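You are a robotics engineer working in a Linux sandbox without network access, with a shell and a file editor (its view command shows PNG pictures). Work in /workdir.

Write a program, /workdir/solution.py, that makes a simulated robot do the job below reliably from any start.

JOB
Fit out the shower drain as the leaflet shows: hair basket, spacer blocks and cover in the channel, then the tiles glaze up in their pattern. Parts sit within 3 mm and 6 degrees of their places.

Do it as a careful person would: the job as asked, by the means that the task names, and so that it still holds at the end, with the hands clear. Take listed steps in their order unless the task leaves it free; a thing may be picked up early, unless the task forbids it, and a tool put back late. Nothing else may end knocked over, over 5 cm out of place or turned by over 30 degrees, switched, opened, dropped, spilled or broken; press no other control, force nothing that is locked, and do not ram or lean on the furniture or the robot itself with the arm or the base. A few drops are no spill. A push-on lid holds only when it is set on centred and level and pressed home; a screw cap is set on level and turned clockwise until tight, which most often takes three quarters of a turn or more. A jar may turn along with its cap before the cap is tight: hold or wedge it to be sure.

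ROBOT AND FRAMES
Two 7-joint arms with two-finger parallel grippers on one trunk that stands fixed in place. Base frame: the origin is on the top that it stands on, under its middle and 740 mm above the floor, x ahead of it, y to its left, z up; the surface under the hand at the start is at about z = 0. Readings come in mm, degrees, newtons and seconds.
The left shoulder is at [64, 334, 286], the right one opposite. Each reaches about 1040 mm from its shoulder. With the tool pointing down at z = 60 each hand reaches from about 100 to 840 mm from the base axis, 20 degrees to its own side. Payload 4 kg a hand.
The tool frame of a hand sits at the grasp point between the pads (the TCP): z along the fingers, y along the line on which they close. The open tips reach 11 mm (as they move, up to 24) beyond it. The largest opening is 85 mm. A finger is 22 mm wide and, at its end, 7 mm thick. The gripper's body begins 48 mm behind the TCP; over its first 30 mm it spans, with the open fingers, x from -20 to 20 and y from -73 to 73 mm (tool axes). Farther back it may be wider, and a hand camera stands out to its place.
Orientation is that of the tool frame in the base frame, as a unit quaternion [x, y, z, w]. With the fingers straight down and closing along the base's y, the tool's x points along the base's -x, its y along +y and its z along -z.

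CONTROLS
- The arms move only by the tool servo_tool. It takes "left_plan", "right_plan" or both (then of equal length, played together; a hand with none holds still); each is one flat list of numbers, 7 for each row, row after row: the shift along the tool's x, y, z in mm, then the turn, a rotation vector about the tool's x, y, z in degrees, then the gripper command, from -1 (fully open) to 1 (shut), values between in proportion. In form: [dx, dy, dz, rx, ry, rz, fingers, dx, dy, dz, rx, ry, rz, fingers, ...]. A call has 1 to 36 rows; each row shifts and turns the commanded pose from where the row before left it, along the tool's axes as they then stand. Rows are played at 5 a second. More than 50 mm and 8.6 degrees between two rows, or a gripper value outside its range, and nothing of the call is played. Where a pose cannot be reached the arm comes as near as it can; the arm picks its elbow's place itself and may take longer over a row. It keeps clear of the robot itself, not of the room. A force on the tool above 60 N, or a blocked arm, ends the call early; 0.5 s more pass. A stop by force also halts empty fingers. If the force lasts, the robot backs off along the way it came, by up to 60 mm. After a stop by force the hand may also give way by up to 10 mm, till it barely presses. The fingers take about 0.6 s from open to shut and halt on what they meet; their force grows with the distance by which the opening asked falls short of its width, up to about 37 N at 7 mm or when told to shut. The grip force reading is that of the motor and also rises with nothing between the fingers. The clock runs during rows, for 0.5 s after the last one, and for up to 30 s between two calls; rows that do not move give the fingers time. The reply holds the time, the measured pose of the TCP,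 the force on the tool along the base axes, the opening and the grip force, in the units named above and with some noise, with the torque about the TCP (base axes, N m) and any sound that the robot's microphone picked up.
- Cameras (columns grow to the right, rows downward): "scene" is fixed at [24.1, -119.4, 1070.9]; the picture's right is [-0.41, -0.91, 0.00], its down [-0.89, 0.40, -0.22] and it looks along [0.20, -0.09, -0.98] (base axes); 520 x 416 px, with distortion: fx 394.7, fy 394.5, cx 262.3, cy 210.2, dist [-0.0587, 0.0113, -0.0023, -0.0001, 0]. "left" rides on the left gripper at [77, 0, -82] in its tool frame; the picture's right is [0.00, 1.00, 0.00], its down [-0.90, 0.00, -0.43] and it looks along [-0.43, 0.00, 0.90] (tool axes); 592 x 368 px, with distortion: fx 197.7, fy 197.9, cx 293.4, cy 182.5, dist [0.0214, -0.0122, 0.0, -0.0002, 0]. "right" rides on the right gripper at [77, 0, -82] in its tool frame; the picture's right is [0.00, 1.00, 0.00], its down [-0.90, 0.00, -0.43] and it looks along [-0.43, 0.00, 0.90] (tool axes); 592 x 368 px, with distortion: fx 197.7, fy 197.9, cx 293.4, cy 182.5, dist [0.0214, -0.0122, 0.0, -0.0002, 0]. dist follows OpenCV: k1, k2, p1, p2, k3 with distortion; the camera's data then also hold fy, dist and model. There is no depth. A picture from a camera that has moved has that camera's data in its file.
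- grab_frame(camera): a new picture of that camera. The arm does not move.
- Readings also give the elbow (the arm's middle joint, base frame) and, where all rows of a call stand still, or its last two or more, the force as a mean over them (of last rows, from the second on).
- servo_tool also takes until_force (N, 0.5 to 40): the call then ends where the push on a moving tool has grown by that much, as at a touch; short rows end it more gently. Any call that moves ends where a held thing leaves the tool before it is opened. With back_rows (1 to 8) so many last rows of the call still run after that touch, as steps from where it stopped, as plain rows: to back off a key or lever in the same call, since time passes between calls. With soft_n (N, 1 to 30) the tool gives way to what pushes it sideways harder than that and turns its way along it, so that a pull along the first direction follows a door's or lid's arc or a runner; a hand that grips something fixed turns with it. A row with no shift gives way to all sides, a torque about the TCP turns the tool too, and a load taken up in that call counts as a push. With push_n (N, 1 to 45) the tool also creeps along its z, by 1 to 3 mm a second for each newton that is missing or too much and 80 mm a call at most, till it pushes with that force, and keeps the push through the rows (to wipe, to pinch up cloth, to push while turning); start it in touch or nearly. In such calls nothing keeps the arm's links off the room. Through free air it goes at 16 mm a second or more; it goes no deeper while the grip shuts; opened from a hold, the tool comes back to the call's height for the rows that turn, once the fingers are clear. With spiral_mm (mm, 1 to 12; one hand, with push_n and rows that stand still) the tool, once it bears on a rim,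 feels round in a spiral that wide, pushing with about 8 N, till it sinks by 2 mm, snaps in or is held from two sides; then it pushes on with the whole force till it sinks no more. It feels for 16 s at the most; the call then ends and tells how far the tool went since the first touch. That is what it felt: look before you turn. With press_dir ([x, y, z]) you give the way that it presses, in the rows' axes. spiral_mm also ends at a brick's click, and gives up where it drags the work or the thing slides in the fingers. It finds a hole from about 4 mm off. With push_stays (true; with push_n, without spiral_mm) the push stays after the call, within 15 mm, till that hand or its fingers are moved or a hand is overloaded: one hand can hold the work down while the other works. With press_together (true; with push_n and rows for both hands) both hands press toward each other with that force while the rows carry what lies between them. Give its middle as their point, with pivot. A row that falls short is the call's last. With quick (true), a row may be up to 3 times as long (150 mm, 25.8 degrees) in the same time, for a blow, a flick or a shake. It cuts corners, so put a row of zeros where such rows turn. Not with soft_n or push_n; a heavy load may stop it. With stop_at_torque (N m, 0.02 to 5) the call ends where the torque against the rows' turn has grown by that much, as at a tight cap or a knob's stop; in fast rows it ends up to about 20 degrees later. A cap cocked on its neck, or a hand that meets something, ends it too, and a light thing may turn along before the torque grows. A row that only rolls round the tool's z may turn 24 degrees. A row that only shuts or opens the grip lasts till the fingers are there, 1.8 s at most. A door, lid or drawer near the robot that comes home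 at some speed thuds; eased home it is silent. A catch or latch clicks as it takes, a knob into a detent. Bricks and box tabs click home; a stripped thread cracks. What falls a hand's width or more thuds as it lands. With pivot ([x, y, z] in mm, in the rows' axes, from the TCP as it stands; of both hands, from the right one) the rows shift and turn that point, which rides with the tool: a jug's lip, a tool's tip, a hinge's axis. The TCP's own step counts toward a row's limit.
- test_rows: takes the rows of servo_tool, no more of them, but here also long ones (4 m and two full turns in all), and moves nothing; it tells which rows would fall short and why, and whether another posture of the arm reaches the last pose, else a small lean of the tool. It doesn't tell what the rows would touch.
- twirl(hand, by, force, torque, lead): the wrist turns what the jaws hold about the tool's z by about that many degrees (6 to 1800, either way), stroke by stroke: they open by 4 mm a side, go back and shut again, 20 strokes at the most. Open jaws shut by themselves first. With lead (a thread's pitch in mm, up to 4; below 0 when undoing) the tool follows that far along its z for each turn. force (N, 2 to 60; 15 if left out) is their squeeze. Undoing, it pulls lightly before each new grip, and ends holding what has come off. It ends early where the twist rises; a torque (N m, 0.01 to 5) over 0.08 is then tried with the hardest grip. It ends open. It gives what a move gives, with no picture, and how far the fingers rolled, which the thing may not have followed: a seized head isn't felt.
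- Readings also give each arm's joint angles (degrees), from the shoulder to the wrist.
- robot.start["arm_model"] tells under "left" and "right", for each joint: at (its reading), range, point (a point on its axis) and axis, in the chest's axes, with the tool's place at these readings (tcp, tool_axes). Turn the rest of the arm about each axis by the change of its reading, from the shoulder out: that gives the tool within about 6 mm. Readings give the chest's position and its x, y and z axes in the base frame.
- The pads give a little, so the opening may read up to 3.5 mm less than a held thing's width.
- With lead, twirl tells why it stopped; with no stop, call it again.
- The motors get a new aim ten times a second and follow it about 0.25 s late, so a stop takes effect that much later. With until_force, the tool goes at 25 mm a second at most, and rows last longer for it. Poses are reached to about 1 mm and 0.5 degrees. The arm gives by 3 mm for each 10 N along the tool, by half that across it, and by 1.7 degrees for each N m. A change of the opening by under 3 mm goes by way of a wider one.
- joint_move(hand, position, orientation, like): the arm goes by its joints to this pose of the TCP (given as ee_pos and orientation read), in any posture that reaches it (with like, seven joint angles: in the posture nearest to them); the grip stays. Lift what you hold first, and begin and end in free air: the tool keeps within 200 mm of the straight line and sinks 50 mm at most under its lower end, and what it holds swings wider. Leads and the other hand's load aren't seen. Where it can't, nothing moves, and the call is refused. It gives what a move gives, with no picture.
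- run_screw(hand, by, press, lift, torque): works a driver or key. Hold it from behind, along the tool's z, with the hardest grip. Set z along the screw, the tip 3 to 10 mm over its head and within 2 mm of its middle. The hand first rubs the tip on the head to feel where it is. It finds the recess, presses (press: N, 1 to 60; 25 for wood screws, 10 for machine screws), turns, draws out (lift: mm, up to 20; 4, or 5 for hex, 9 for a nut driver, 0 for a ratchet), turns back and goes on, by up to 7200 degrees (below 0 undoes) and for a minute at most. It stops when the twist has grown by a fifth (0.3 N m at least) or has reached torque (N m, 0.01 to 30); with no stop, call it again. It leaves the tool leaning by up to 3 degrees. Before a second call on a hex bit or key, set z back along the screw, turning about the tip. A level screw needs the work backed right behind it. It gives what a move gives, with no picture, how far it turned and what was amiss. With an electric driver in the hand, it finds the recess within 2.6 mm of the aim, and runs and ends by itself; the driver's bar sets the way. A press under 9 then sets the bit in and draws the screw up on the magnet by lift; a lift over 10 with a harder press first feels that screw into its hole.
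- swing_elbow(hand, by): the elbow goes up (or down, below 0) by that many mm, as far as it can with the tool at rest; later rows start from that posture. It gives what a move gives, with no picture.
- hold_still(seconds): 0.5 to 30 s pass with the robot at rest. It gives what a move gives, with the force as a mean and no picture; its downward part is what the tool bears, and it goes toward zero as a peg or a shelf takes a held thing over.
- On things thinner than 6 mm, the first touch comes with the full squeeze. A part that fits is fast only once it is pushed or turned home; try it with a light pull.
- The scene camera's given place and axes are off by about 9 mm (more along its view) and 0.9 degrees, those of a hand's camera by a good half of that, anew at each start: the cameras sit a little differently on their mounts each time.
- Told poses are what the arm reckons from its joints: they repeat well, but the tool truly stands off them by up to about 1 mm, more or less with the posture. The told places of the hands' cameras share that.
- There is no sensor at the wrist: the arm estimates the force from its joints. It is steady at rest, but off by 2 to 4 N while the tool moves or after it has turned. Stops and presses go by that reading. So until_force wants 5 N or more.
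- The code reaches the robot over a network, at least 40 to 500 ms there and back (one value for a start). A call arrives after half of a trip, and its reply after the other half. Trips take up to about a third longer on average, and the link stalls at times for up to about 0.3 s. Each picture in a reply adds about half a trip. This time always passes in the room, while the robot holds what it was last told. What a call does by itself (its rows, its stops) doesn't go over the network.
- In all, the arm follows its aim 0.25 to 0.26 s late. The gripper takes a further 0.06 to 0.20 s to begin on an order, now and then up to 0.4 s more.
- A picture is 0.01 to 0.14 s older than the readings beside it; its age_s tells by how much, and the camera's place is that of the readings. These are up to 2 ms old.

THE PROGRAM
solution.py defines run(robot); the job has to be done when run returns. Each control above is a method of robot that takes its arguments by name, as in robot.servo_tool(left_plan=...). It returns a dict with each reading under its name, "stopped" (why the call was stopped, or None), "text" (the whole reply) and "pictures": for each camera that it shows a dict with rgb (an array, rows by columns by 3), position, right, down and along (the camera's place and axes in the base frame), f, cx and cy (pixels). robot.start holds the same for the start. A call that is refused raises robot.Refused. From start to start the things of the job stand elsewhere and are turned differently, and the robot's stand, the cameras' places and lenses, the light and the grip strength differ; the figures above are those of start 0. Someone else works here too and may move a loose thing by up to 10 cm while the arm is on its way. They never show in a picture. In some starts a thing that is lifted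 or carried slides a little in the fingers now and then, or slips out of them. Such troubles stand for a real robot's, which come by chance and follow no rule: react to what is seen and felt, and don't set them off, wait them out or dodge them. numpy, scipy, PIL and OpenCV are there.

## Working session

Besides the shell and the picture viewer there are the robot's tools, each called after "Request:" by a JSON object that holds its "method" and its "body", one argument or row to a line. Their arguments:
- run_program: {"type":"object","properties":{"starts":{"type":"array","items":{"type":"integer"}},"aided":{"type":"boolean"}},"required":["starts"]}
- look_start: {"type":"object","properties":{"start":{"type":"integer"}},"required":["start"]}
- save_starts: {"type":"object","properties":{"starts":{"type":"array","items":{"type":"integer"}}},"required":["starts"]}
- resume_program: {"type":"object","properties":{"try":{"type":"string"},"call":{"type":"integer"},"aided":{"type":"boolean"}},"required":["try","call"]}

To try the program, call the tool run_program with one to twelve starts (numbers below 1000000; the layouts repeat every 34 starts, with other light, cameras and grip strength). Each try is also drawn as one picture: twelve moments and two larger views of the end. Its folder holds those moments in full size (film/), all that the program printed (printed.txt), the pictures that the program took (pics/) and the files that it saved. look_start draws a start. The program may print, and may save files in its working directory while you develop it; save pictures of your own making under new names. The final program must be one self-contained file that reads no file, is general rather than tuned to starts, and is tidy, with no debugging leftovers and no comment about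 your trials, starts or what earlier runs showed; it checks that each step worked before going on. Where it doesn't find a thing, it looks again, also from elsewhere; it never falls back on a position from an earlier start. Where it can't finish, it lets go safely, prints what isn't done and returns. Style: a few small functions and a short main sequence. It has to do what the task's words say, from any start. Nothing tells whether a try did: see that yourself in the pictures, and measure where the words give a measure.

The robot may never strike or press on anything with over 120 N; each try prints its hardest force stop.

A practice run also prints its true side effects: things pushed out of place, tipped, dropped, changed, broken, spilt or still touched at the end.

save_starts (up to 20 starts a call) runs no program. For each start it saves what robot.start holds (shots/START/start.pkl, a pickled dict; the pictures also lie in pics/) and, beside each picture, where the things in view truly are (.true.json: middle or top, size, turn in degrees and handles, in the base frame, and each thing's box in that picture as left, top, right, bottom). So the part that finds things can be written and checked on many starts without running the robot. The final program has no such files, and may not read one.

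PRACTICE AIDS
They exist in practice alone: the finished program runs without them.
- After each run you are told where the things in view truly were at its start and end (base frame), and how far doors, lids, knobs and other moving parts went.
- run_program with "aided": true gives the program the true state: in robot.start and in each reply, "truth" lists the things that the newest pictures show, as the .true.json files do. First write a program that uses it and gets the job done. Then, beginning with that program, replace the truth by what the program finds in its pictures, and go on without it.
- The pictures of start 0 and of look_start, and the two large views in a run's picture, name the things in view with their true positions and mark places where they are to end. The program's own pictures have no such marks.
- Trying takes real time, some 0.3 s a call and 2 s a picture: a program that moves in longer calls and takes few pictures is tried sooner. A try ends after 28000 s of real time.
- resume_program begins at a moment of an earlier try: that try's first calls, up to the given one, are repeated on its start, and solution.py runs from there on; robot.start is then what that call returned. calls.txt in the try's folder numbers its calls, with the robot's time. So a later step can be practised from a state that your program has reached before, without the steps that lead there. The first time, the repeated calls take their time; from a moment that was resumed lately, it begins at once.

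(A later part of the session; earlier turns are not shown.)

Request:
{"method": "run_program", "body": {
  "starts": [50,86,102,139,175,213,249,286,316,368,403,433],
  "aided": true
}}

```text
start 50: the program ran to its end; ended at 1835 s after 844 calls; force stops 0; side effects: none; picture: runs/012_start50/film.png
truly, at the start (base frame, mm): hair basket middle [255.0, 56.0, 23.0], turned -80.0 degrees; spacer block middle [234.0, -64.0, 7.0], turned -123.0 degrees; spacer block middle [235.0, -399.0, 7.0], turned -175.0 degrees; drain cover middle [406.0, -396.0, 4.0], turned -88.0 degrees; blue mosaic tile middle [387.0, -57.0, 6.0], turned -66.0 degrees; white mosaic tile middle [238.0, -139.0, 6.0], turned -38.0 degrees; green mosaic tile middle [172.0, -430.0, 6.0], turned -159.0 degrees; green mosaic tile middle [92.0, -120.0, 6.0], turned -40.0 degrees; white mosaic tile middle [350.0, -166.0, 6.0], turned 79.0 degrees; blue mosaic tile middle [397.0, 38.0, 6.0], turned -11.0 degrees; drain leaflet middle [567.0, -284.0, 133.0], turned -87.0 degrees; lift rod middle [625.0, -920.0, 65.0], turned -90.0 degrees; chrome trim ring middle [425.0, 147.0, 17.0], turned -90.0 degrees; red cartridge middle [520.0, -920.0, 35.0], turned -90.0 degrees; furred jet nozzle middle [340.0, 112.0, 18.0], turned -90.0 degrees; tall trim bell middle [370.0, -905.0, 18.0], turned -90.0 degrees
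truly, at the end (base frame, mm): spacer block middle [294.0, -493.0, 53.0], turned 90.0 degrees; spacer block middle [295.0, -273.0, 53.0], turned -90.0 degrees; drain cover middle [296.0, -383.0, 64.0], turned -90.0 degrees; blue mosaic tile middle [296.0, -505.0, 70.0], turned -180.0 degrees; white mosaic tile middle [295.0, -310.0, 70.0], turned -90.0 degrees; green mosaic tile middle [297.0, -358.0, 70.0], turned -180.0 degrees; green mosaic tile middle [296.0, -407.0, 70.0], turned -180.0 degrees; white mosaic tile middle [296.0, -456.0, 70.0], turned 90.0 degrees; blue mosaic tile middle [295.0, -260.0, 70.0], turned -89.0 degrees; retainer nut middle [410.0, 237.0, 11.0], turned -90.0 degrees; seat ring middle [410.0, 307.0, 5.0], turned -90.0 degrees; red scrap tray middle [290.0, 389.0, 13.0], turned -90.0 degrees; jet leaflet middle [594.0, 237.0, 133.0], turned -90.0 degrees; chrome trim ring middle [425.0, 147.0, 17.0], turned -90.0 degrees; furred jet nozzle middle [340.0, 112.0, 18.0], turned -90.0 degrees; white jet nozzle middle [260.0, 112.0, 18.0], turned -90.0 degrees
 338.5 TROUBLE the orange spacer block does not go down into its place
 518.4 TROUBLE the orange spacer block does not go down into its place
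 701.8 TROUBLE the orange spacer block does not go down into its place
 893.9 TROUBLE the left hand did not get through
1032.2 TROUBLE the cover is not in the fingers
1088.3 TROUBLE the cover is not in the fingers
1239.8 TROUBLE the green tile is not in the fingers
1407.9 TROUBLE the white tile did not come over its place
1459.6 TROUBLE the white tile is not where it was
channel (294.4 -383.0 0.0 | -89.9) views 148 t 1835.4

start 86: the program ran to its end; ended at 960 s after 412 calls; force stops 0; side effects: none; picture: runs/012_start86/film.png
truly, at the start (base frame, mm): hair basket middle [142.0, -80.0, 23.0], turned 53.0 degrees; spacer block middle [398.0, -182.0, 7.0], turned -103.0 degrees; spacer block middle [192.0, -441.0, 7.0], turned -58.0 degrees; drain cover middle [403.0, -386.0, 4.0], turned -96.0 degrees; blue mosaic tile middle [302.0, 44.0, 6.0], turned -22.0 degrees; white mosaic tile middle [283.0, -55.0, 6.0], turned 61.0 degrees; green mosaic tile middle [369.0, -111.0, 6.0], turned 76.0 degrees; green mosaic tile middle [147.0, -170.0, 6.0], turned 99.0 degrees; white mosaic tile middle [3.0, -103.0, 6.0], turned -159.0 degrees; blue mosaic tile middle [392.0, 40.0, 6.0], turned 15.0 degrees; drain leaflet middle [580.0, -302.0, 133.0], turned -88.0 degrees; chrome trim ring middle [425.0, 147.0, 17.0], turned -90.0 degrees; furred jet nozzle middle [340.0, 112.0, 18.0], turned -90.0 degrees; jet leaflet middle [594.0, 237.0, 133.0], turned -90.0 degrees; white jet nozzle middle [260.0, 112.0, 18.0], turned -90.0 degrees
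truly, at the end (base frame, mm): spacer block middle [295.0, -273.0, 53.0], turned -90.0 degrees; spacer block middle [295.0, -494.0, 53.0], turned -90.0 degrees; drain cover middle [295.0, -383.0, 64.0], turned 90.0 degrees; blue mosaic tile middle [294.0, -262.0, 70.0], turned -89.0 degrees; white mosaic tile middle [294.0, -309.0, 70.0], turned 91.0 degrees; green mosaic tile middle [295.0, -407.0, 70.0], turned 1.0 degrees; green mosaic tile middle [295.0, -359.0, 70.0], turned 91.0 degrees; white mosaic tile middle [295.0, -457.0, 70.0], turned 1.0 degrees; blue mosaic tile middle [296.0, -506.0, 70.0], turned -89.0 degrees; retainer nut middle [410.0, 237.0, 11.0], turned -90.0 degrees; seat ring middle [410.0, 307.0, 5.0], turned -90.0 degrees; red scrap tray middle [290.0, 389.0, 13.0], turned -90.0 degrees; jet leaflet middle [594.0, 237.0, 133.0], turned -90.0 degrees; chrome trim ring middle [425.0, 147.0, 17.0], turned -90.0 degrees; furred jet nozzle middle [340.0, 112.0, 18.0], turned -90.0 degrees; white jet nozzle middle [260.0, 112.0, 18.0], turned -90.0 degrees
 222.1 TROUBLE the left hand did not get through
 303.6 TROUBLE the orange spacer block does not go down into its place
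channel (294.6 -382.7 0.0 | -89.7) views 85 t  959.7

start 102: the program did not end by itself; ended at 69 s after 28 calls; force stops 0; side effects: none; picture: runs/012_start102/film.png
truly, at the start (base frame, mm): hair basket middle [81.0, -224.0, 23.0], turned 68.0 degrees; spacer block middle [-27.0, -207.0, 7.0], turned 151.0 degrees; spacer block middle [215.0, -435.0, 7.0], turned -101.0 degrees; drain cover middle [424.0, -447.0, 4.0], turned 85.0 degrees; blue mosaic tile middle [429.0, -127.0, 6.0], turned -116.0 degrees; white mosaic tile middle [362.0, -235.0, 6.0], turned 175.0 degrees; green mosaic tile middle [300.0, -162.0, 6.0], turned 90.0 degrees; green mosaic tile middle [200.0, -219.0, 6.0], turned -92.0 degrees; white mosaic tile middle [242.0, -49.0, 6.0], turned 73.0 degrees; blue mosaic tile middle [446.0, -224.0, 6.0], turned 26.0 degrees; jet leaflet middle [594.0, 137.0, 133.0], turned -90.0 degrees; chrome trim ring middle [425.0, 47.0, 17.0], turned -90.0 degrees; drain leaflet middle [594.0, -393.0, 133.0], turned -90.0 degrees; furred jet nozzle middle [340.0, 12.0, 18.0], turned -90.0 degrees; retainer nut middle [410.0, 137.0, 11.0], turned -90.0 degrees; white jet nozzle middle [260.0, 12.0, 18.0], turned -90.0 degrees
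truly, at the end (base frame, mm): hair basket middle [81.0, -224.0, 23.0], turned 68.0 degrees; spacer block middle [-27.0, -207.0, 7.0], turned 151.0 degrees; spacer block middle [215.0, -435.0, 7.0], turned -101.0 degrees; drain cover middle [424.0, -447.0, 4.0], turned 85.0 degrees; blue mosaic tile middle [429.0, -127.0, 6.0], turned -116.0 degrees; white mosaic tile middle [362.0, -235.0, 6.0], turned 175.0 degrees; green mosaic tile middle [300.0, -162.0, 6.0], turned 90.0 degrees; green mosaic tile middle [200.0, -219.0, 6.0], turned -92.0 degrees; white mosaic tile middle [242.0, -49.0, 6.0], turned 73.0 degrees; blue mosaic tile middle [446.0, -224.0, 6.0], turned 26.0 degrees; retainer nut middle [410.0, 137.0, 11.0], turned -90.0 degrees; white jet nozzle middle [260.0, 12.0, 18.0], turned -90.0 degrees; furred jet nozzle middle [340.0, 12.0, 18.0], turned -90.0 degrees; seat ring middle [410.0, 207.0, 5.0], turned -90.0 degrees; chrome trim ring middle [425.0, 47.0, 17.0], turned -90.0 degrees; red scrap tray middle [290.0, 289.0, 13.0], turned -90.0 degrees

start 139: the program ran to its end; ended at 843 s after 408 calls; force stops 0; side effects: none; picture: runs/012_start139/film.png
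truly, at the start (base frame, mm): hair basket middle [325.0, 124.0, 23.0], turned 60.0 degrees; spacer block middle [107.0, -35.0, 7.0], turned -180.0 degrees; spacer block middle [341.0, 43.0, 7.0], turned 91.0 degrees; drain cover middle [338.0, -194.0, 4.0], turned -91.0 degrees; blue mosaic tile middle [254.0, 162.0, 6.0], turned -77.0 degrees; white mosaic tile middle [98.0, 100.0, 6.0], turned 78.0 degrees; green mosaic tile middle [479.0, 169.0, 6.0], turned 178.0 degrees; green mosaic tile middle [64.0, -174.0, 6.0], turned 12.0 degrees; white mosaic tile middle [157.0, 216.0, 6.0], turned 121.0 degrees; blue mosaic tile middle [266.0, 32.0, 6.0], turned -13.0 degrees; drain leaflet middle [494.0, -93.0, 133.0], turned -90.0 degrees; jet leaflet middle [494.0, 437.0, 133.0], turned -90.0 degrees; chrome trim ring middle [325.0, 347.0, 17.0], turned -90.0 degrees; plug middle [680.0, 642.0, 134.0], turned 0.0 degrees; retainer nut middle [310.0, 437.0, 11.0], turned -90.0 degrees; seat ring middle [310.0, 507.0, 5.0], turned -90.0 degrees
truly, at the end (base frame, mm): spacer block middle [196.0, -293.0, 53.0], turned -90.0 degrees; spacer block middle [195.0, -72.0, 53.0], turned -90.0 degrees; drain cover middle [195.0, -185.0, 64.0], turned -90.0 degrees; blue mosaic tile middle [195.0, -63.0, 70.0], turned -90.0 degrees; white mosaic tile middle [195.0, -258.0, 70.0], turned 0.0 degrees; green mosaic tile middle [194.0, -208.0, 70.0], turned 180.0 degrees; green mosaic tile middle [195.0, -160.0, 70.0], turned 90.0 degrees; white mosaic tile middle [195.0, -112.0, 70.0], turned 180.0 degrees; blue mosaic tile middle [195.0, -307.0, 70.0], turned 0.0 degrees; jet leaflet middle [494.0, 437.0, 133.0], turned -90.0 degrees; tall trim bell middle [270.0,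 -705.0, 18.0], turned -90.0 degrees; chrome trim ring middle [325.0, 347.0, 17.0], turned -90.0 degrees; furred jet nozzle middle [240.0, 312.0, 18.0], turned -90.0 degrees; retainer nut middle [310.0, 437.0, 11.0], turned -90.0 degrees; base ring middle [270.0, -795.0, 4.0], turned -90.0 degrees; white jet nozzle middle [160.0, 312.0, 18.0], turned -90.0 degrees
channel (195.2 -182.9 0.0 | -89.9) views 90 t  842.5

start 175: the program ran to its end; ended at 1117 s after 516 calls; force stops 0; side effects: none; picture: runs/012_start175/film.png
truly, at the start (base frame, mm): hair basket middle [5.0, 136.0, 23.0], turned -8.0 degrees; spacer block middle [28.0, -135.0, 7.0], turned -3.0 degrees; spacer block middle [99.0, -46.0, 7.0], turned -17.0 degrees; drain cover middle [309.0, -227.0, 4.0], turned -92.0 degrees; blue mosaic tile middle [264.0, 45.0, 6.0], turned -83.0 degrees; white mosaic tile middle [100.0, 106.0, 6.0], turned 137.0 degrees; green mosaic tile middle [255.0, 244.0, 6.0], turned 79.0 degrees; green mosaic tile middle [-8.0, 208.0, 6.0], turned 112.0 degrees; white mosaic tile middle [341.0, -22.0, 6.0], turned 12.0 degrees; blue mosaic tile middle [290.0, 142.0, 6.0], turned 57.0 degrees; drain leaflet middle [488.0, -101.0, 133.0], turned -90.0 degrees; jet leaflet middle [494.0, 437.0, 133.0], turned -90.0 degrees; chrome trim ring middle [325.0, 347.0, 17.0], turned -90.0 degrees; furred jet nozzle middle [240.0, 312.0, 18.0], turned -90.0 degrees; retainer nut middle [310.0, 437.0, 11.0], turned -90.0 degrees; white jet nozzle middle [160.0, 312.0, 18.0], turned -90.0 degrees
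truly, at the end (base frame, mm): spacer block middle [195.0, -73.0, 53.0], turned 90.0 degrees; spacer block middle [194.0, -293.0, 53.0], turned 90.0 degrees; drain cover middle [196.0, -183.0, 64.0], turned -90.0 degrees; blue mosaic tile middle [195.0, -306.0, 70.0], turned -89.0 degrees; white mosaic tile middle [196.0, -110.0, 70.0], turned 180.0 degrees; green mosaic tile middle [196.0, -159.0, 70.0], turned 0.0 degrees; green mosaic tile middle [196.0, -207.0, 70.0], turned -90.0 degrees; white mosaic tile middle [196.0, -257.0, 70.0], turned -90.0 degrees; blue mosaic tile middle [195.0, -61.0, 70.0], turned 89.0 degrees; jet leaflet middle [494.0, 437.0, 133.0], turned -90.0 degrees; tall trim bell middle [270.0, -705.0, 18.0], turned -90.0 degrees; chrome trim ring middle [325.0, 347.0, 17.0], turned -90.0 degrees; furred jet nozzle middle [240.0, 312.0, 18.0], turned -90.0 degrees; retainer nut middle [310.0, 437.0, 11.0], turned -90.0 degrees; base ring middle [270.0, -795.0, 4.0], turned -90.0 degrees; white jet nozzle middle [160.0, 312.0, 18.0], turned -90.0 degrees
 440.6 TROUBLE the green tile does not go down into its place
 551.2 TROUBLE the green tile is not in the fingers
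 840.8 TROUBLE the white tile does not go down into its place
channel (195.1 -183.4 0.0 | -90.0) views 92 t 1117.1

start 213: the program ran to its end; ended at 1009 s after 440 calls; force stops 0; side effects: none; picture: runs/012_start213/film.png
truly, at the start (base frame, mm): hair basket middle [387.0, -212.0, 23.0], turned 101.0 degrees; spacer block middle [156.0, -254.0, 7.0], turned -74.0 degrees; spacer block middle [228.0, -186.0, 7.0], turned 169.0 degrees; drain cover middle [391.0, -402.0, 4.0], turned -88.0 degrees; blue mosaic tile middle [366.0, -139.0, 6.0], turned 118.0 degrees; white mosaic tile middle [158.0, -399.0, 6.0], turned 44.0 degrees; green mosaic tile middle [268.0, -39.0, 6.0], turned -118.0 degrees; green mosaic tile middle [382.0, -50.0, 6.0], turned 80.0 degrees; white mosaic tile middle [148.0, -101.0, 6.0], turned -62.0 degrees; blue mosaic tile middle [107.0, 30.0, 6.0], turned 165.0 degrees; drain leaflet middle [570.0, -209.0, 133.0], turned -94.0 degrees; furred jet nozzle middle [340.0, 112.0, 18.0], turned -90.0 degrees; chrome trim ring middle [425.0, 147.0, 17.0], turned -90.0 degrees; white jet nozzle middle [260.0, 112.0, 18.0], turned -90.0 degrees; jet leaflet middle [594.0, 237.0, 133.0], turned -90.0 degrees; tall trim bell middle [370.0, -905.0, 18.0], turned -90.0 degrees
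truly, at the end (base frame, mm): spacer block middle [294.0, -494.0, 53.0], turned 90.0 degrees; spacer block middle [295.0, -272.0, 53.0], turned -90.0 degrees; drain cover middle [295.0, -383.0, 64.0], turned -90.0 degrees; blue mosaic tile middle [296.0, -507.0, 70.0], turned 0.0 degrees; white mosaic tile middle [294.0, -310.0, 70.0], turned 90.0 degrees; green mosaic tile middle [296.0, -358.0, 70.0], turned -179.0 degrees; green mosaic tile middle [295.0, -407.0, 70.0], turned -89.0 degrees; white mosaic tile middle [296.0, -457.0, 70.0], turned -179.0 degrees; blue mosaic tile middle [295.0, -261.0, 70.0], turned 90.0 degrees; retainer nut middle [410.0, 237.0, 11.0], turned -90.0 degrees; seat ring middle [410.0, 307.0, 5.0], turned -90.0 degrees; red scrap tray middle [290.0, 389.0, 13.0], turned -90.0 degrees; jet leaflet middle [594.0, 237.0, 133.0], turned -90.0 degrees; chrome trim ring middle [425.0, 147.0, 17.0], turned -90.0 degrees; furred jet nozzle middle [340.0, 112.0, 18.0], turned -90.0 degrees; white jet nozzle middle [260.0, 112.0, 18.0], turned -90.0 degrees
 557.7 TROUBLE the left hand did not get through
 602.2 TROUBLE the left hand did not get through
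 649.6 TROUBLE the left hand did not get through
 699.1 TROUBLE the left hand did not get through
 744.7 TROUBLE the left hand did not get through
channel (295.0 -383.0 0.0 | -89.9) views 83 t 1009.3

start 249: the program ran to its end; ended at 933 s after 429 calls; force stops 0; side effects: none; picture: runs/012_start249/film.png
truly, at the start (base frame, mm): hair basket middle [205.0, -83.0, 23.0], turned 154.0 degrees; spacer block middle [377.0, -152.0, 7.0], turned 82.0 degrees; spacer block middle [174.0, -168.0, 7.0], turned -173.0 degrees; drain cover middle [391.0, -361.0, 4.0], turned 91.0 degrees; blue mosaic tile middle [379.0, 47.0, 6.0], turned 140.0 degrees; white mosaic tile middle [208.0, 6.0, 6.0], turned -5.0 degrees; green mosaic tile middle [396.0, -94.0, 6.0], turned -171.0 degrees; green mosaic tile middle [320.0, -77.0, 6.0], turned -22.0 degrees; white mosaic tile middle [91.0, -126.0, 6.0], turned 84.0 degrees; blue mosaic tile middle [554.0, -31.0, 6.0], turned -48.0 degrees; drain leaflet middle [545.0, -360.0, 133.0], turned -89.0 degrees; chrome trim ring middle [425.0, 147.0, 17.0], turned -90.0 degrees; furred jet nozzle middle [340.0, 112.0, 18.0], turned -90.0 degrees; jet leaflet middle [594.0, 237.0, 133.0], turned -90.0 degrees; white jet nozzle middle [260.0, 112.0, 18.0], turned -90.0 degrees; retainer nut middle [410.0, 237.0, 11.0], turned -90.0 degrees
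truly, at the end (base frame, mm): spacer block middle [294.0, -272.0, 53.0], turned 90.0 degrees; spacer block middle [294.0, -494.0, 53.0], turned 90.0 degrees; drain cover middle [295.0, -386.0, 64.0], turned 90.0 degrees; blue mosaic tile middle [295.0, -508.0, 70.0], turned 0.0 degrees; white mosaic tile middle [295.0, -312.0, 70.0], turned 0.0 degrees; green mosaic tile middle [294.0, -361.0, 70.0], turned 90.0 degrees; green mosaic tile middle [295.0, -410.0, 70.0], turned 180.0 degrees; white mosaic tile middle [295.0, -460.0, 70.0], turned 90.0 degrees; blue mosaic tile middle [295.0, -264.0, 70.0], turned 0.0 degrees; retainer nut middle [410.0, 237.0, 11.0], turned -90.0 degrees; seat ring middle [410.0, 307.0, 5.0], turned -90.0 degrees; red scrap tray middle [290.0, 389.0, 13.0], turned -90.0 degrees; jet leaflet middle [594.0, 237.0, 133.0], turned -90.0 degrees; chrome trim ring middle [425.0, 147.0, 17.0], turned -90.0 degrees; furred jet nozzle middle [340.0, 112.0, 18.0], turned -90.0 degrees; white jet nozzle middle [260.0, 112.0, 18.0], turned -90.0 degrees
 733.4 TROUBLE the white tile is not where it was
channel (294.2 -382.3 0.0 | -89.7) views 95 t  932.8

start 286: the program ran to its end; ended at 684 s after 356 calls; force stops 0; side effects: none; picture: runs/012_start286/film.png
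truly, at the start (base frame, mm): hair basket middle [-3.0, -161.0, 23.0], turned 144.0 degrees; spacer block middle [243.0, 20.0, 7.0], turned 19.0 degrees; spacer block middle [354.0, -103.0, 7.0], turned -2.0 degrees; drain cover middle [290.0, -260.0, 4.0], turned -90.0 degrees; blue mosaic tile middle [355.0, 124.0, 6.0], turned 141.0 degrees; white mosaic tile middle [29.0, 128.0, 6.0], turned 148.0 degrees; green mosaic tile middle [339.0, -10.0, 6.0], turned 22.0 degrees; green mosaic tile middle [165.0, 44.0, 6.0], turned 39.0 degrees; white mosaic tile middle [226.0, 200.0, 6.0], turned -9.0 degrees; blue mosaic tile middle [260.0, 99.0, 6.0], turned -37.0 degrees; drain leaflet middle [496.0, -139.0, 133.0], turned -90.0 degrees; jet leaflet middle [494.0, 387.0, 133.0], turned -90.0 degrees; chrome trim ring middle [325.0, 297.0, 17.0], turned -90.0 degrees; furred jet nozzle middle [240.0, 262.0, 18.0], turned -90.0 degrees; retainer nut middle [310.0, 387.0, 11.0], turned -90.0 degrees; white jet nozzle middle [160.0, 262.0, 18.0], turned -90.0 degrees
truly, at the end (base frame, mm): spacer block middle [195.0, -343.0, 53.0], turned 90.0 degrees; spacer block middle [195.0, -122.0, 53.0], turned 90.0 degrees; drain cover middle [195.0, -235.0, 64.0], turned -90.0 degrees; blue mosaic tile middle [195.0, -357.0, 70.0], turned 90.0 degrees; white mosaic tile middle [195.0, -309.0, 70.0], turned 0.0 degrees; green mosaic tile middle [195.0, -210.0, 70.0], turned 0.0 degrees; green mosaic tile middle [195.0, -259.0, 70.0], turned 0.0 degrees; white mosaic tile middle [195.0, -162.0, 70.0], turned -180.0 degrees; blue mosaic tile middle [196.0, -111.0, 70.0], turned -90.0 degrees; jet leaflet middle [494.0, 387.0, 133.0], turned -90.0 degrees; chrome trim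 ring middle [325.0, 297.0, 17.0], turned -90.0 degrees; tall trim bell middle [270.0, -755.0, 18.0], turned -90.0 degrees; retainer nut middle [310.0, 387.0, 11.0], turned -90.0 degrees; furred jet nozzle middle [240.0, 262.0, 18.0], turned -90.0 degrees; seat ring middle [310.0, 457.0, 5.0], turned -90.0 degrees; white jet nozzle middle [160.0, 262.0, 18.0], turned -90.0 degrees
channel (195.3 -232.9 0.0 | -89.9) views 73 t  683.6

start 316: the program ran to its end; ended at 1937 s after 820 calls; force stops 0; side effects: none; picture: runs/012_start316/film.png
truly, at the start (base frame, mm): hair basket middle [240.0, 1.0, 23.0], turned 42.0 degrees; spacer block middle [57.0, -428.0, 7.0], turned -99.0 degrees; spacer block middle [156.0, -12.0, 7.0], turned 17.0 degrees; drain cover middle [321.0, -452.0, 4.0], turned 75.0 degrees; blue mosaic tile middle [437.0, -28.0, 6.0], turned 104.0 degrees; white mosaic tile middle [22.0, -123.0, 6.0], turned -175.0 degrees; green mosaic tile middle [341.0, -235.0, 6.0], turned 122.0 degrees; green mosaic tile middle [98.0, -160.0, 6.0], turned 125.0 degrees; white mosaic tile middle [189.0, -142.0, 6.0], turned 64.0 degrees; blue mosaic tile middle [337.0, -6.0, 6.0], turned 53.0 degrees; drain leaflet middle [494.0, -293.0, 133.0], turned -90.0 degrees; jet leaflet middle [494.0, 237.0, 133.0], turned -90.0 degrees; chrome trim ring middle [325.0, 147.0, 17.0], turned -90.0 degrees; furred jet nozzle middle [240.0, 112.0, 18.0], turned -90.0 degrees
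truly, at the end (base frame, mm): spacer block middle [195.0, -494.0, 53.0], turned 90.0 degrees; spacer block middle [195.0, -273.0, 53.0], turned 90.0 degrees; drain cover middle [195.0, -383.0, 64.0], turned 90.0 degrees; blue mosaic tile middle [437.0, -28.0, 6.0], turned 104.0 degrees; white mosaic tile middle [30.0, -119.0, 6.0], turned 173.0 degrees; green mosaic tile middle [194.0, -407.0, 70.0], turned 90.0 degrees; green mosaic tile middle [195.0, -359.0, 70.0], turned 0.0 degrees; white mosaic tile middle [195.0, -311.0, 70.0], turned 90.0 degrees; blue mosaic tile middle [337.0, -6.0, 6.0], turned 53.0 degrees; jet leaflet middle [494.0, 237.0, 133.0], turned -90.0 degrees; retainer nut middle [310.0, 237.0, 11.0], turned -90.0 degrees; seat ring middle [310.0, 307.0, 5.0], turned -90.0 degrees; chrome trim ring middle [325.0, 147.0, 17.0], turned -90.0 degrees; red scrap tray middle [190.0, 389.0, 13.0], turned -90.0 degrees; furred jet nozzle middle [240.0, 112.0, 18.0], turned -90.0 degrees
 499.1 TROUBLE the green tile did not come over its place
 558.7 TROUBLE the green tile did not come over its place
 633.7 TROUBLE the green tile did not come over its place
 704.6 TROUBLE the green tile did not come over its place
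 775.8 TROUBLE the green tile did not come over its place
 850.9 TROUBLE the green tile did not come over its place
 917.4 TROUBLE the green tile did not come over its place
1084.8 TROUBLE the white tile did not come over its place
1162.8 TROUBLE the white tile did not come over its place
1240.2 TROUBLE the white tile did not come over its place
1317.8 TROUBLE the white tile did not come over its place
1386.5 TROUBLE the white tile did not come over its place
1456

start 368: the program ran to its end; ended at 797 s after 412 calls; force stops 0; side effects: none; picture: runs/012_start368/film.png
truly, at the start (base frame, mm): hair basket middle [228.0, -138.0, 23.0], turned 93.0 degrees; spacer block middle [381.0, -155.0, 7.0], turned 91.0 degrees; spacer block middle [365.0, -324.0, 7.0], turned -156.0 degrees; drain cover middle [441.0, -461.0, 4.0], turned -87.0 degrees; blue mosaic tile middle [323.0, -72.0, 6.0], turned -142.0 degrees; white mosaic tile middle [156.0, -272.0, 6.0], turned -123.0 degrees; green mosaic tile middle [445.0, -218.0, 6.0], turned -65.0 degrees; green mosaic tile middle [367.0, -223.0, 6.0], turned -116.0 degrees; white mosaic tile middle [294.0, -193.0, 6.0], turned 169.0 degrees; blue mosaic tile middle [63.0, -146.0, 6.0], turned -78.0 degrees; drain leaflet middle [594.0, -393.0, 133.0], turned -90.0 degrees; jet leaflet middle [594.0, 137.0, 133.0], turned -90.0 degrees; chrome trim ring middle [425.0, 47.0, 17.0], turned -90.0 degrees; furred jet nozzle middle [340.0, 12.0, 18.0], turned -90.0 degrees; retainer nut middle [410.0, 137.0, 11.0], turned -90.0 degrees; white jet nozzle middle [260.0, 12.0, 18.0], turned -90.0 degrees
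truly, at the end (base frame, mm): spacer block middle [295.0, -372.0, 53.0], turned 90.0 degrees; spacer block middle [294.0, -593.0, 53.0], turned 89.0 degrees; drain cover middle [295.0, -480.0, 64.0], turned -90.0 degrees; blue mosaic tile middle [295.0, -603.0, 70.0], turned 90.0 degrees; white mosaic tile middle [295.0, -554.0, 70.0], turned 0.0 degrees; green mosaic tile middle [295.0, -455.0, 70.0], turned -180.0 degrees; green mosaic tile middle [295.0, -505.0, 70.0], turned -180.0 degrees; white mosaic tile middle [294.0, -408.0, 70.0], turned 90.0 degrees; blue mosaic tile middle [294.0, -358.0, 70.0], turned -89.0 degrees; red scrap tray middle [290.0, 289.0, 13.0], turned -90.0 degrees; seat ring middle [410.0, 207.0, 5.0], turned -90.0 degrees; retainer nut middle [410.0, 137.0, 11.0], turned -90.0 degrees; jet leaflet middle [594.0, 137.0, 133.0], turned -90.0 degrees
channel (295.0 -483.2 0.0 | -90.0) views 85 t  797.2

start 403: the program ran to its end; ended at 1337 s after 579 calls; force stops 0; side effects: none; picture: runs/012_start403/film.png
truly, at the start (base frame, mm): hair basket middle [52.0, -88.0, 23.0], turned 88.0 degrees; spacer block middle [290.0, -159.0, 7.0], turned 91.0 degrees; spacer block middle [156.0, -391.0, 7.0], turned -23.0 degrees; drain cover middle [450.0, -401.0, 4.0], turned -93.0 degrees; blue mosaic tile middle [129.0, -253.0, 6.0], turned 65.0 degrees; white mosaic tile middle [301.0, 41.0, 6.0], turned 37.0 degrees; green mosaic tile middle [363.0, -124.0, 6.0], turned 7.0 degrees; green mosaic tile middle [402.0, 33.0, 6.0], turned -45.0 degrees; white mosaic tile middle [201.0, -162.0, 6.0], turned 140.0 degrees; blue mosaic tile middle [512.0, -57.0, 6.0], turned -5.0 degrees; drain leaflet middle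 [596.0, -344.0, 133.0], turned -90.0 degrees; jet leaflet middle [594.0, 237.0, 133.0], turned -90.0 degrees; chrome trim ring middle [425.0, 147.0, 17.0], turned -90.0 degrees; furred jet nozzle middle [340.0, 112.0, 18.0], turned -90.0 degrees; retainer nut middle [410.0, 237.0, 11.0], turned -90.0 degrees; white jet nozzle middle [260.0, 112.0, 18.0], turned -90.0 degrees
truly, at the end (base frame, mm): spacer block middle [295.0, -274.0, 53.0], turned 90.0 degrees; spacer block middle [294.0, -494.0, 53.0], turned 90.0 degrees; drain cover middle [295.0, -385.0, 64.0], turned -90.0 degrees; blue mosaic tile middle [294.0, -508.0, 70.0], turned -180.0 degrees; white mosaic tile middle [294.0, -311.0, 70.0], turned 0.0 degrees; green mosaic tile middle [295.0, -360.0, 70.0], turned 0.0 degrees; green mosaic tile middle [296.0, -410.0, 70.0], turned -179.0 degrees; white mosaic tile middle [296.0, -459.0, 70.0], turned 0.0 degrees; blue mosaic tile middle [295.0, -263.0, 70.0], turned 0.0 degrees; retainer nut middle [410.0, 237.0, 11.0], turned -90.0 degrees; seat ring middle [410.0, 307.0, 5.0], turned -90.0 degrees; red scrap tray middle [290.0, 389.0, 13.0], turned -90.0 degrees; jet leaflet middle [594.0, 237.0, 133.0], turned -90.0 degrees; chrome trim ring middle [425.0, 147.0, 17.0], turned -90.0 degrees; furred jet nozzle middle [340.0, 112.0, 18.0], turned -90.0 degrees; white jet nozzle middle [260.0, 112.0, 18.0], turned -90.0 degrees
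 183.7 TROUBLE the left hand did not get through
 238.6 TROUBLE the left hand did not get through
 288.9 TROUBLE the left hand did not get through
 342.4 TROUBLE the left hand did not get through
 395.2 TROUBLE the left hand did not get through
 446.3 TROUBLE the left hand did not get through
1080.9 TROUBLE the blue tile does not go down into its place
channel (295.4 -384.3 0.0 | -90.0) views 98 t 1337.0

start 433: the program ran to its end; ended at 1152 s after 419 calls; force stops 0; side effects: none; picture: runs/012_start433/film.png
truly, at the start (base frame, mm): hair basket middle [25.0, -147.0, 23.0], turned 50.0 degrees; spacer block middle [112.0, -100.0, 7.0], turned 158.0 degrees; spacer block middle [211.0, -212.0, 7.0], turned -59.0 degrees; drain cover middle [413.0, -403.0, 4.0], turned -85.0 degrees; blue mosaic tile middle [314.0, -108.0, 6.0], turned -92.0 degrees; white mosaic tile middle [267.0, 35.0, 6.0], turned -19.0 degrees; green mosaic tile middle [292.0, -36.0, 6.0], turned 180.0 degrees; green mosaic tile middle [162.0, -370.0, 6.0], turned 5.0 degrees; white mosaic tile middle [427.0, -191.0, 6.0], turned 155.0 degrees; blue mosaic tile middle [390.0, 19.0, 6.0], turned 20.0 degrees; drain leaflet middle [591.0, -308.0, 133.0], turned -88.0 degrees; chrome trim ring middle [425.0, 147.0, 17.0], turned -90.0 degrees; furred jet nozzle middle [340.0, 112.0, 18.0], turned -90.0 degrees; jet leaflet middle [594.0, 237.0, 133.0], turned -90.0 degrees; white jet nozzle middle [260.0, 112.0, 18.0], turned -90.0 degrees; retainer nut middle [410.0, 237.0, 11.0], turned -90.0 degrees
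truly, at the end (base frame, mm): spacer block middle [294.0, -272.0, 53.0], turned -90.0 degrees; spacer block middle [294.0, -493.0, 53.0], turned -89.0 degrees; drain cover middle [295.0, -384.0, 64.0], turned -90.0 degrees; blue mosaic tile middle [314.0, -108.0, 6.0], turned -92.0 degrees; white mosaic tile middle [267.0, 35.0, 6.0], turned -19.0 degrees; green mosaic tile middle [296.0, -360.0, 70.0], turned 180.0 degrees; green mosaic tile middle [176.0, -380.0, 6.0], turned 5.0 degrees; white mosaic tile middle [427.0, -191.0, 6.0], turned 155.0 degrees; blue mosaic tile middle [390.0, 19.0, 6.0], turned 20.0 degrees; retainer nut middle [410.0, 237.0, 11.0], turned -90.0 degrees; red scrap tray middle [290.0, 389.0, 13.0], turned -90.0 degrees; jet leaflet middle [594.0, 237.0, 133.0], turned -90.0 degrees; chrome trim ring middle [425.0, 147.0, 17.0], turned -90.0 degrees; furred jet nozzle middle [340.0, 112.0, 18.0], turned -90.0 degrees; white jet nozzle middle [260.0, 112.0, 18.0], turned -90.0 degrees
 550.0 TROUBLE the left hand did not get through
 610.0 TROUBLE the left hand did not get through
 662.8 TROUBLE the left hand did not get through
 717.1 TROUBLE the left hand did not get through
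 771.3 TROUBLE the left hand did not get through
 828.8 TROUBLE the left hand did not get through
 886.2 TROUBLE the left hand did not get through
 940.8 TROUBLE the left hand did not get through
 995.1 TROUBLE the left hand did not get through
1049.0 TROUBLE the left hand did not get through
1103.1 TROUBLE the left hand did not get through
1140.3 TROUBLE the green tile does not sit in its place
Stopped: the green tile does not sit in its place. Not done: green tile, white tile, white tile, blue til
```

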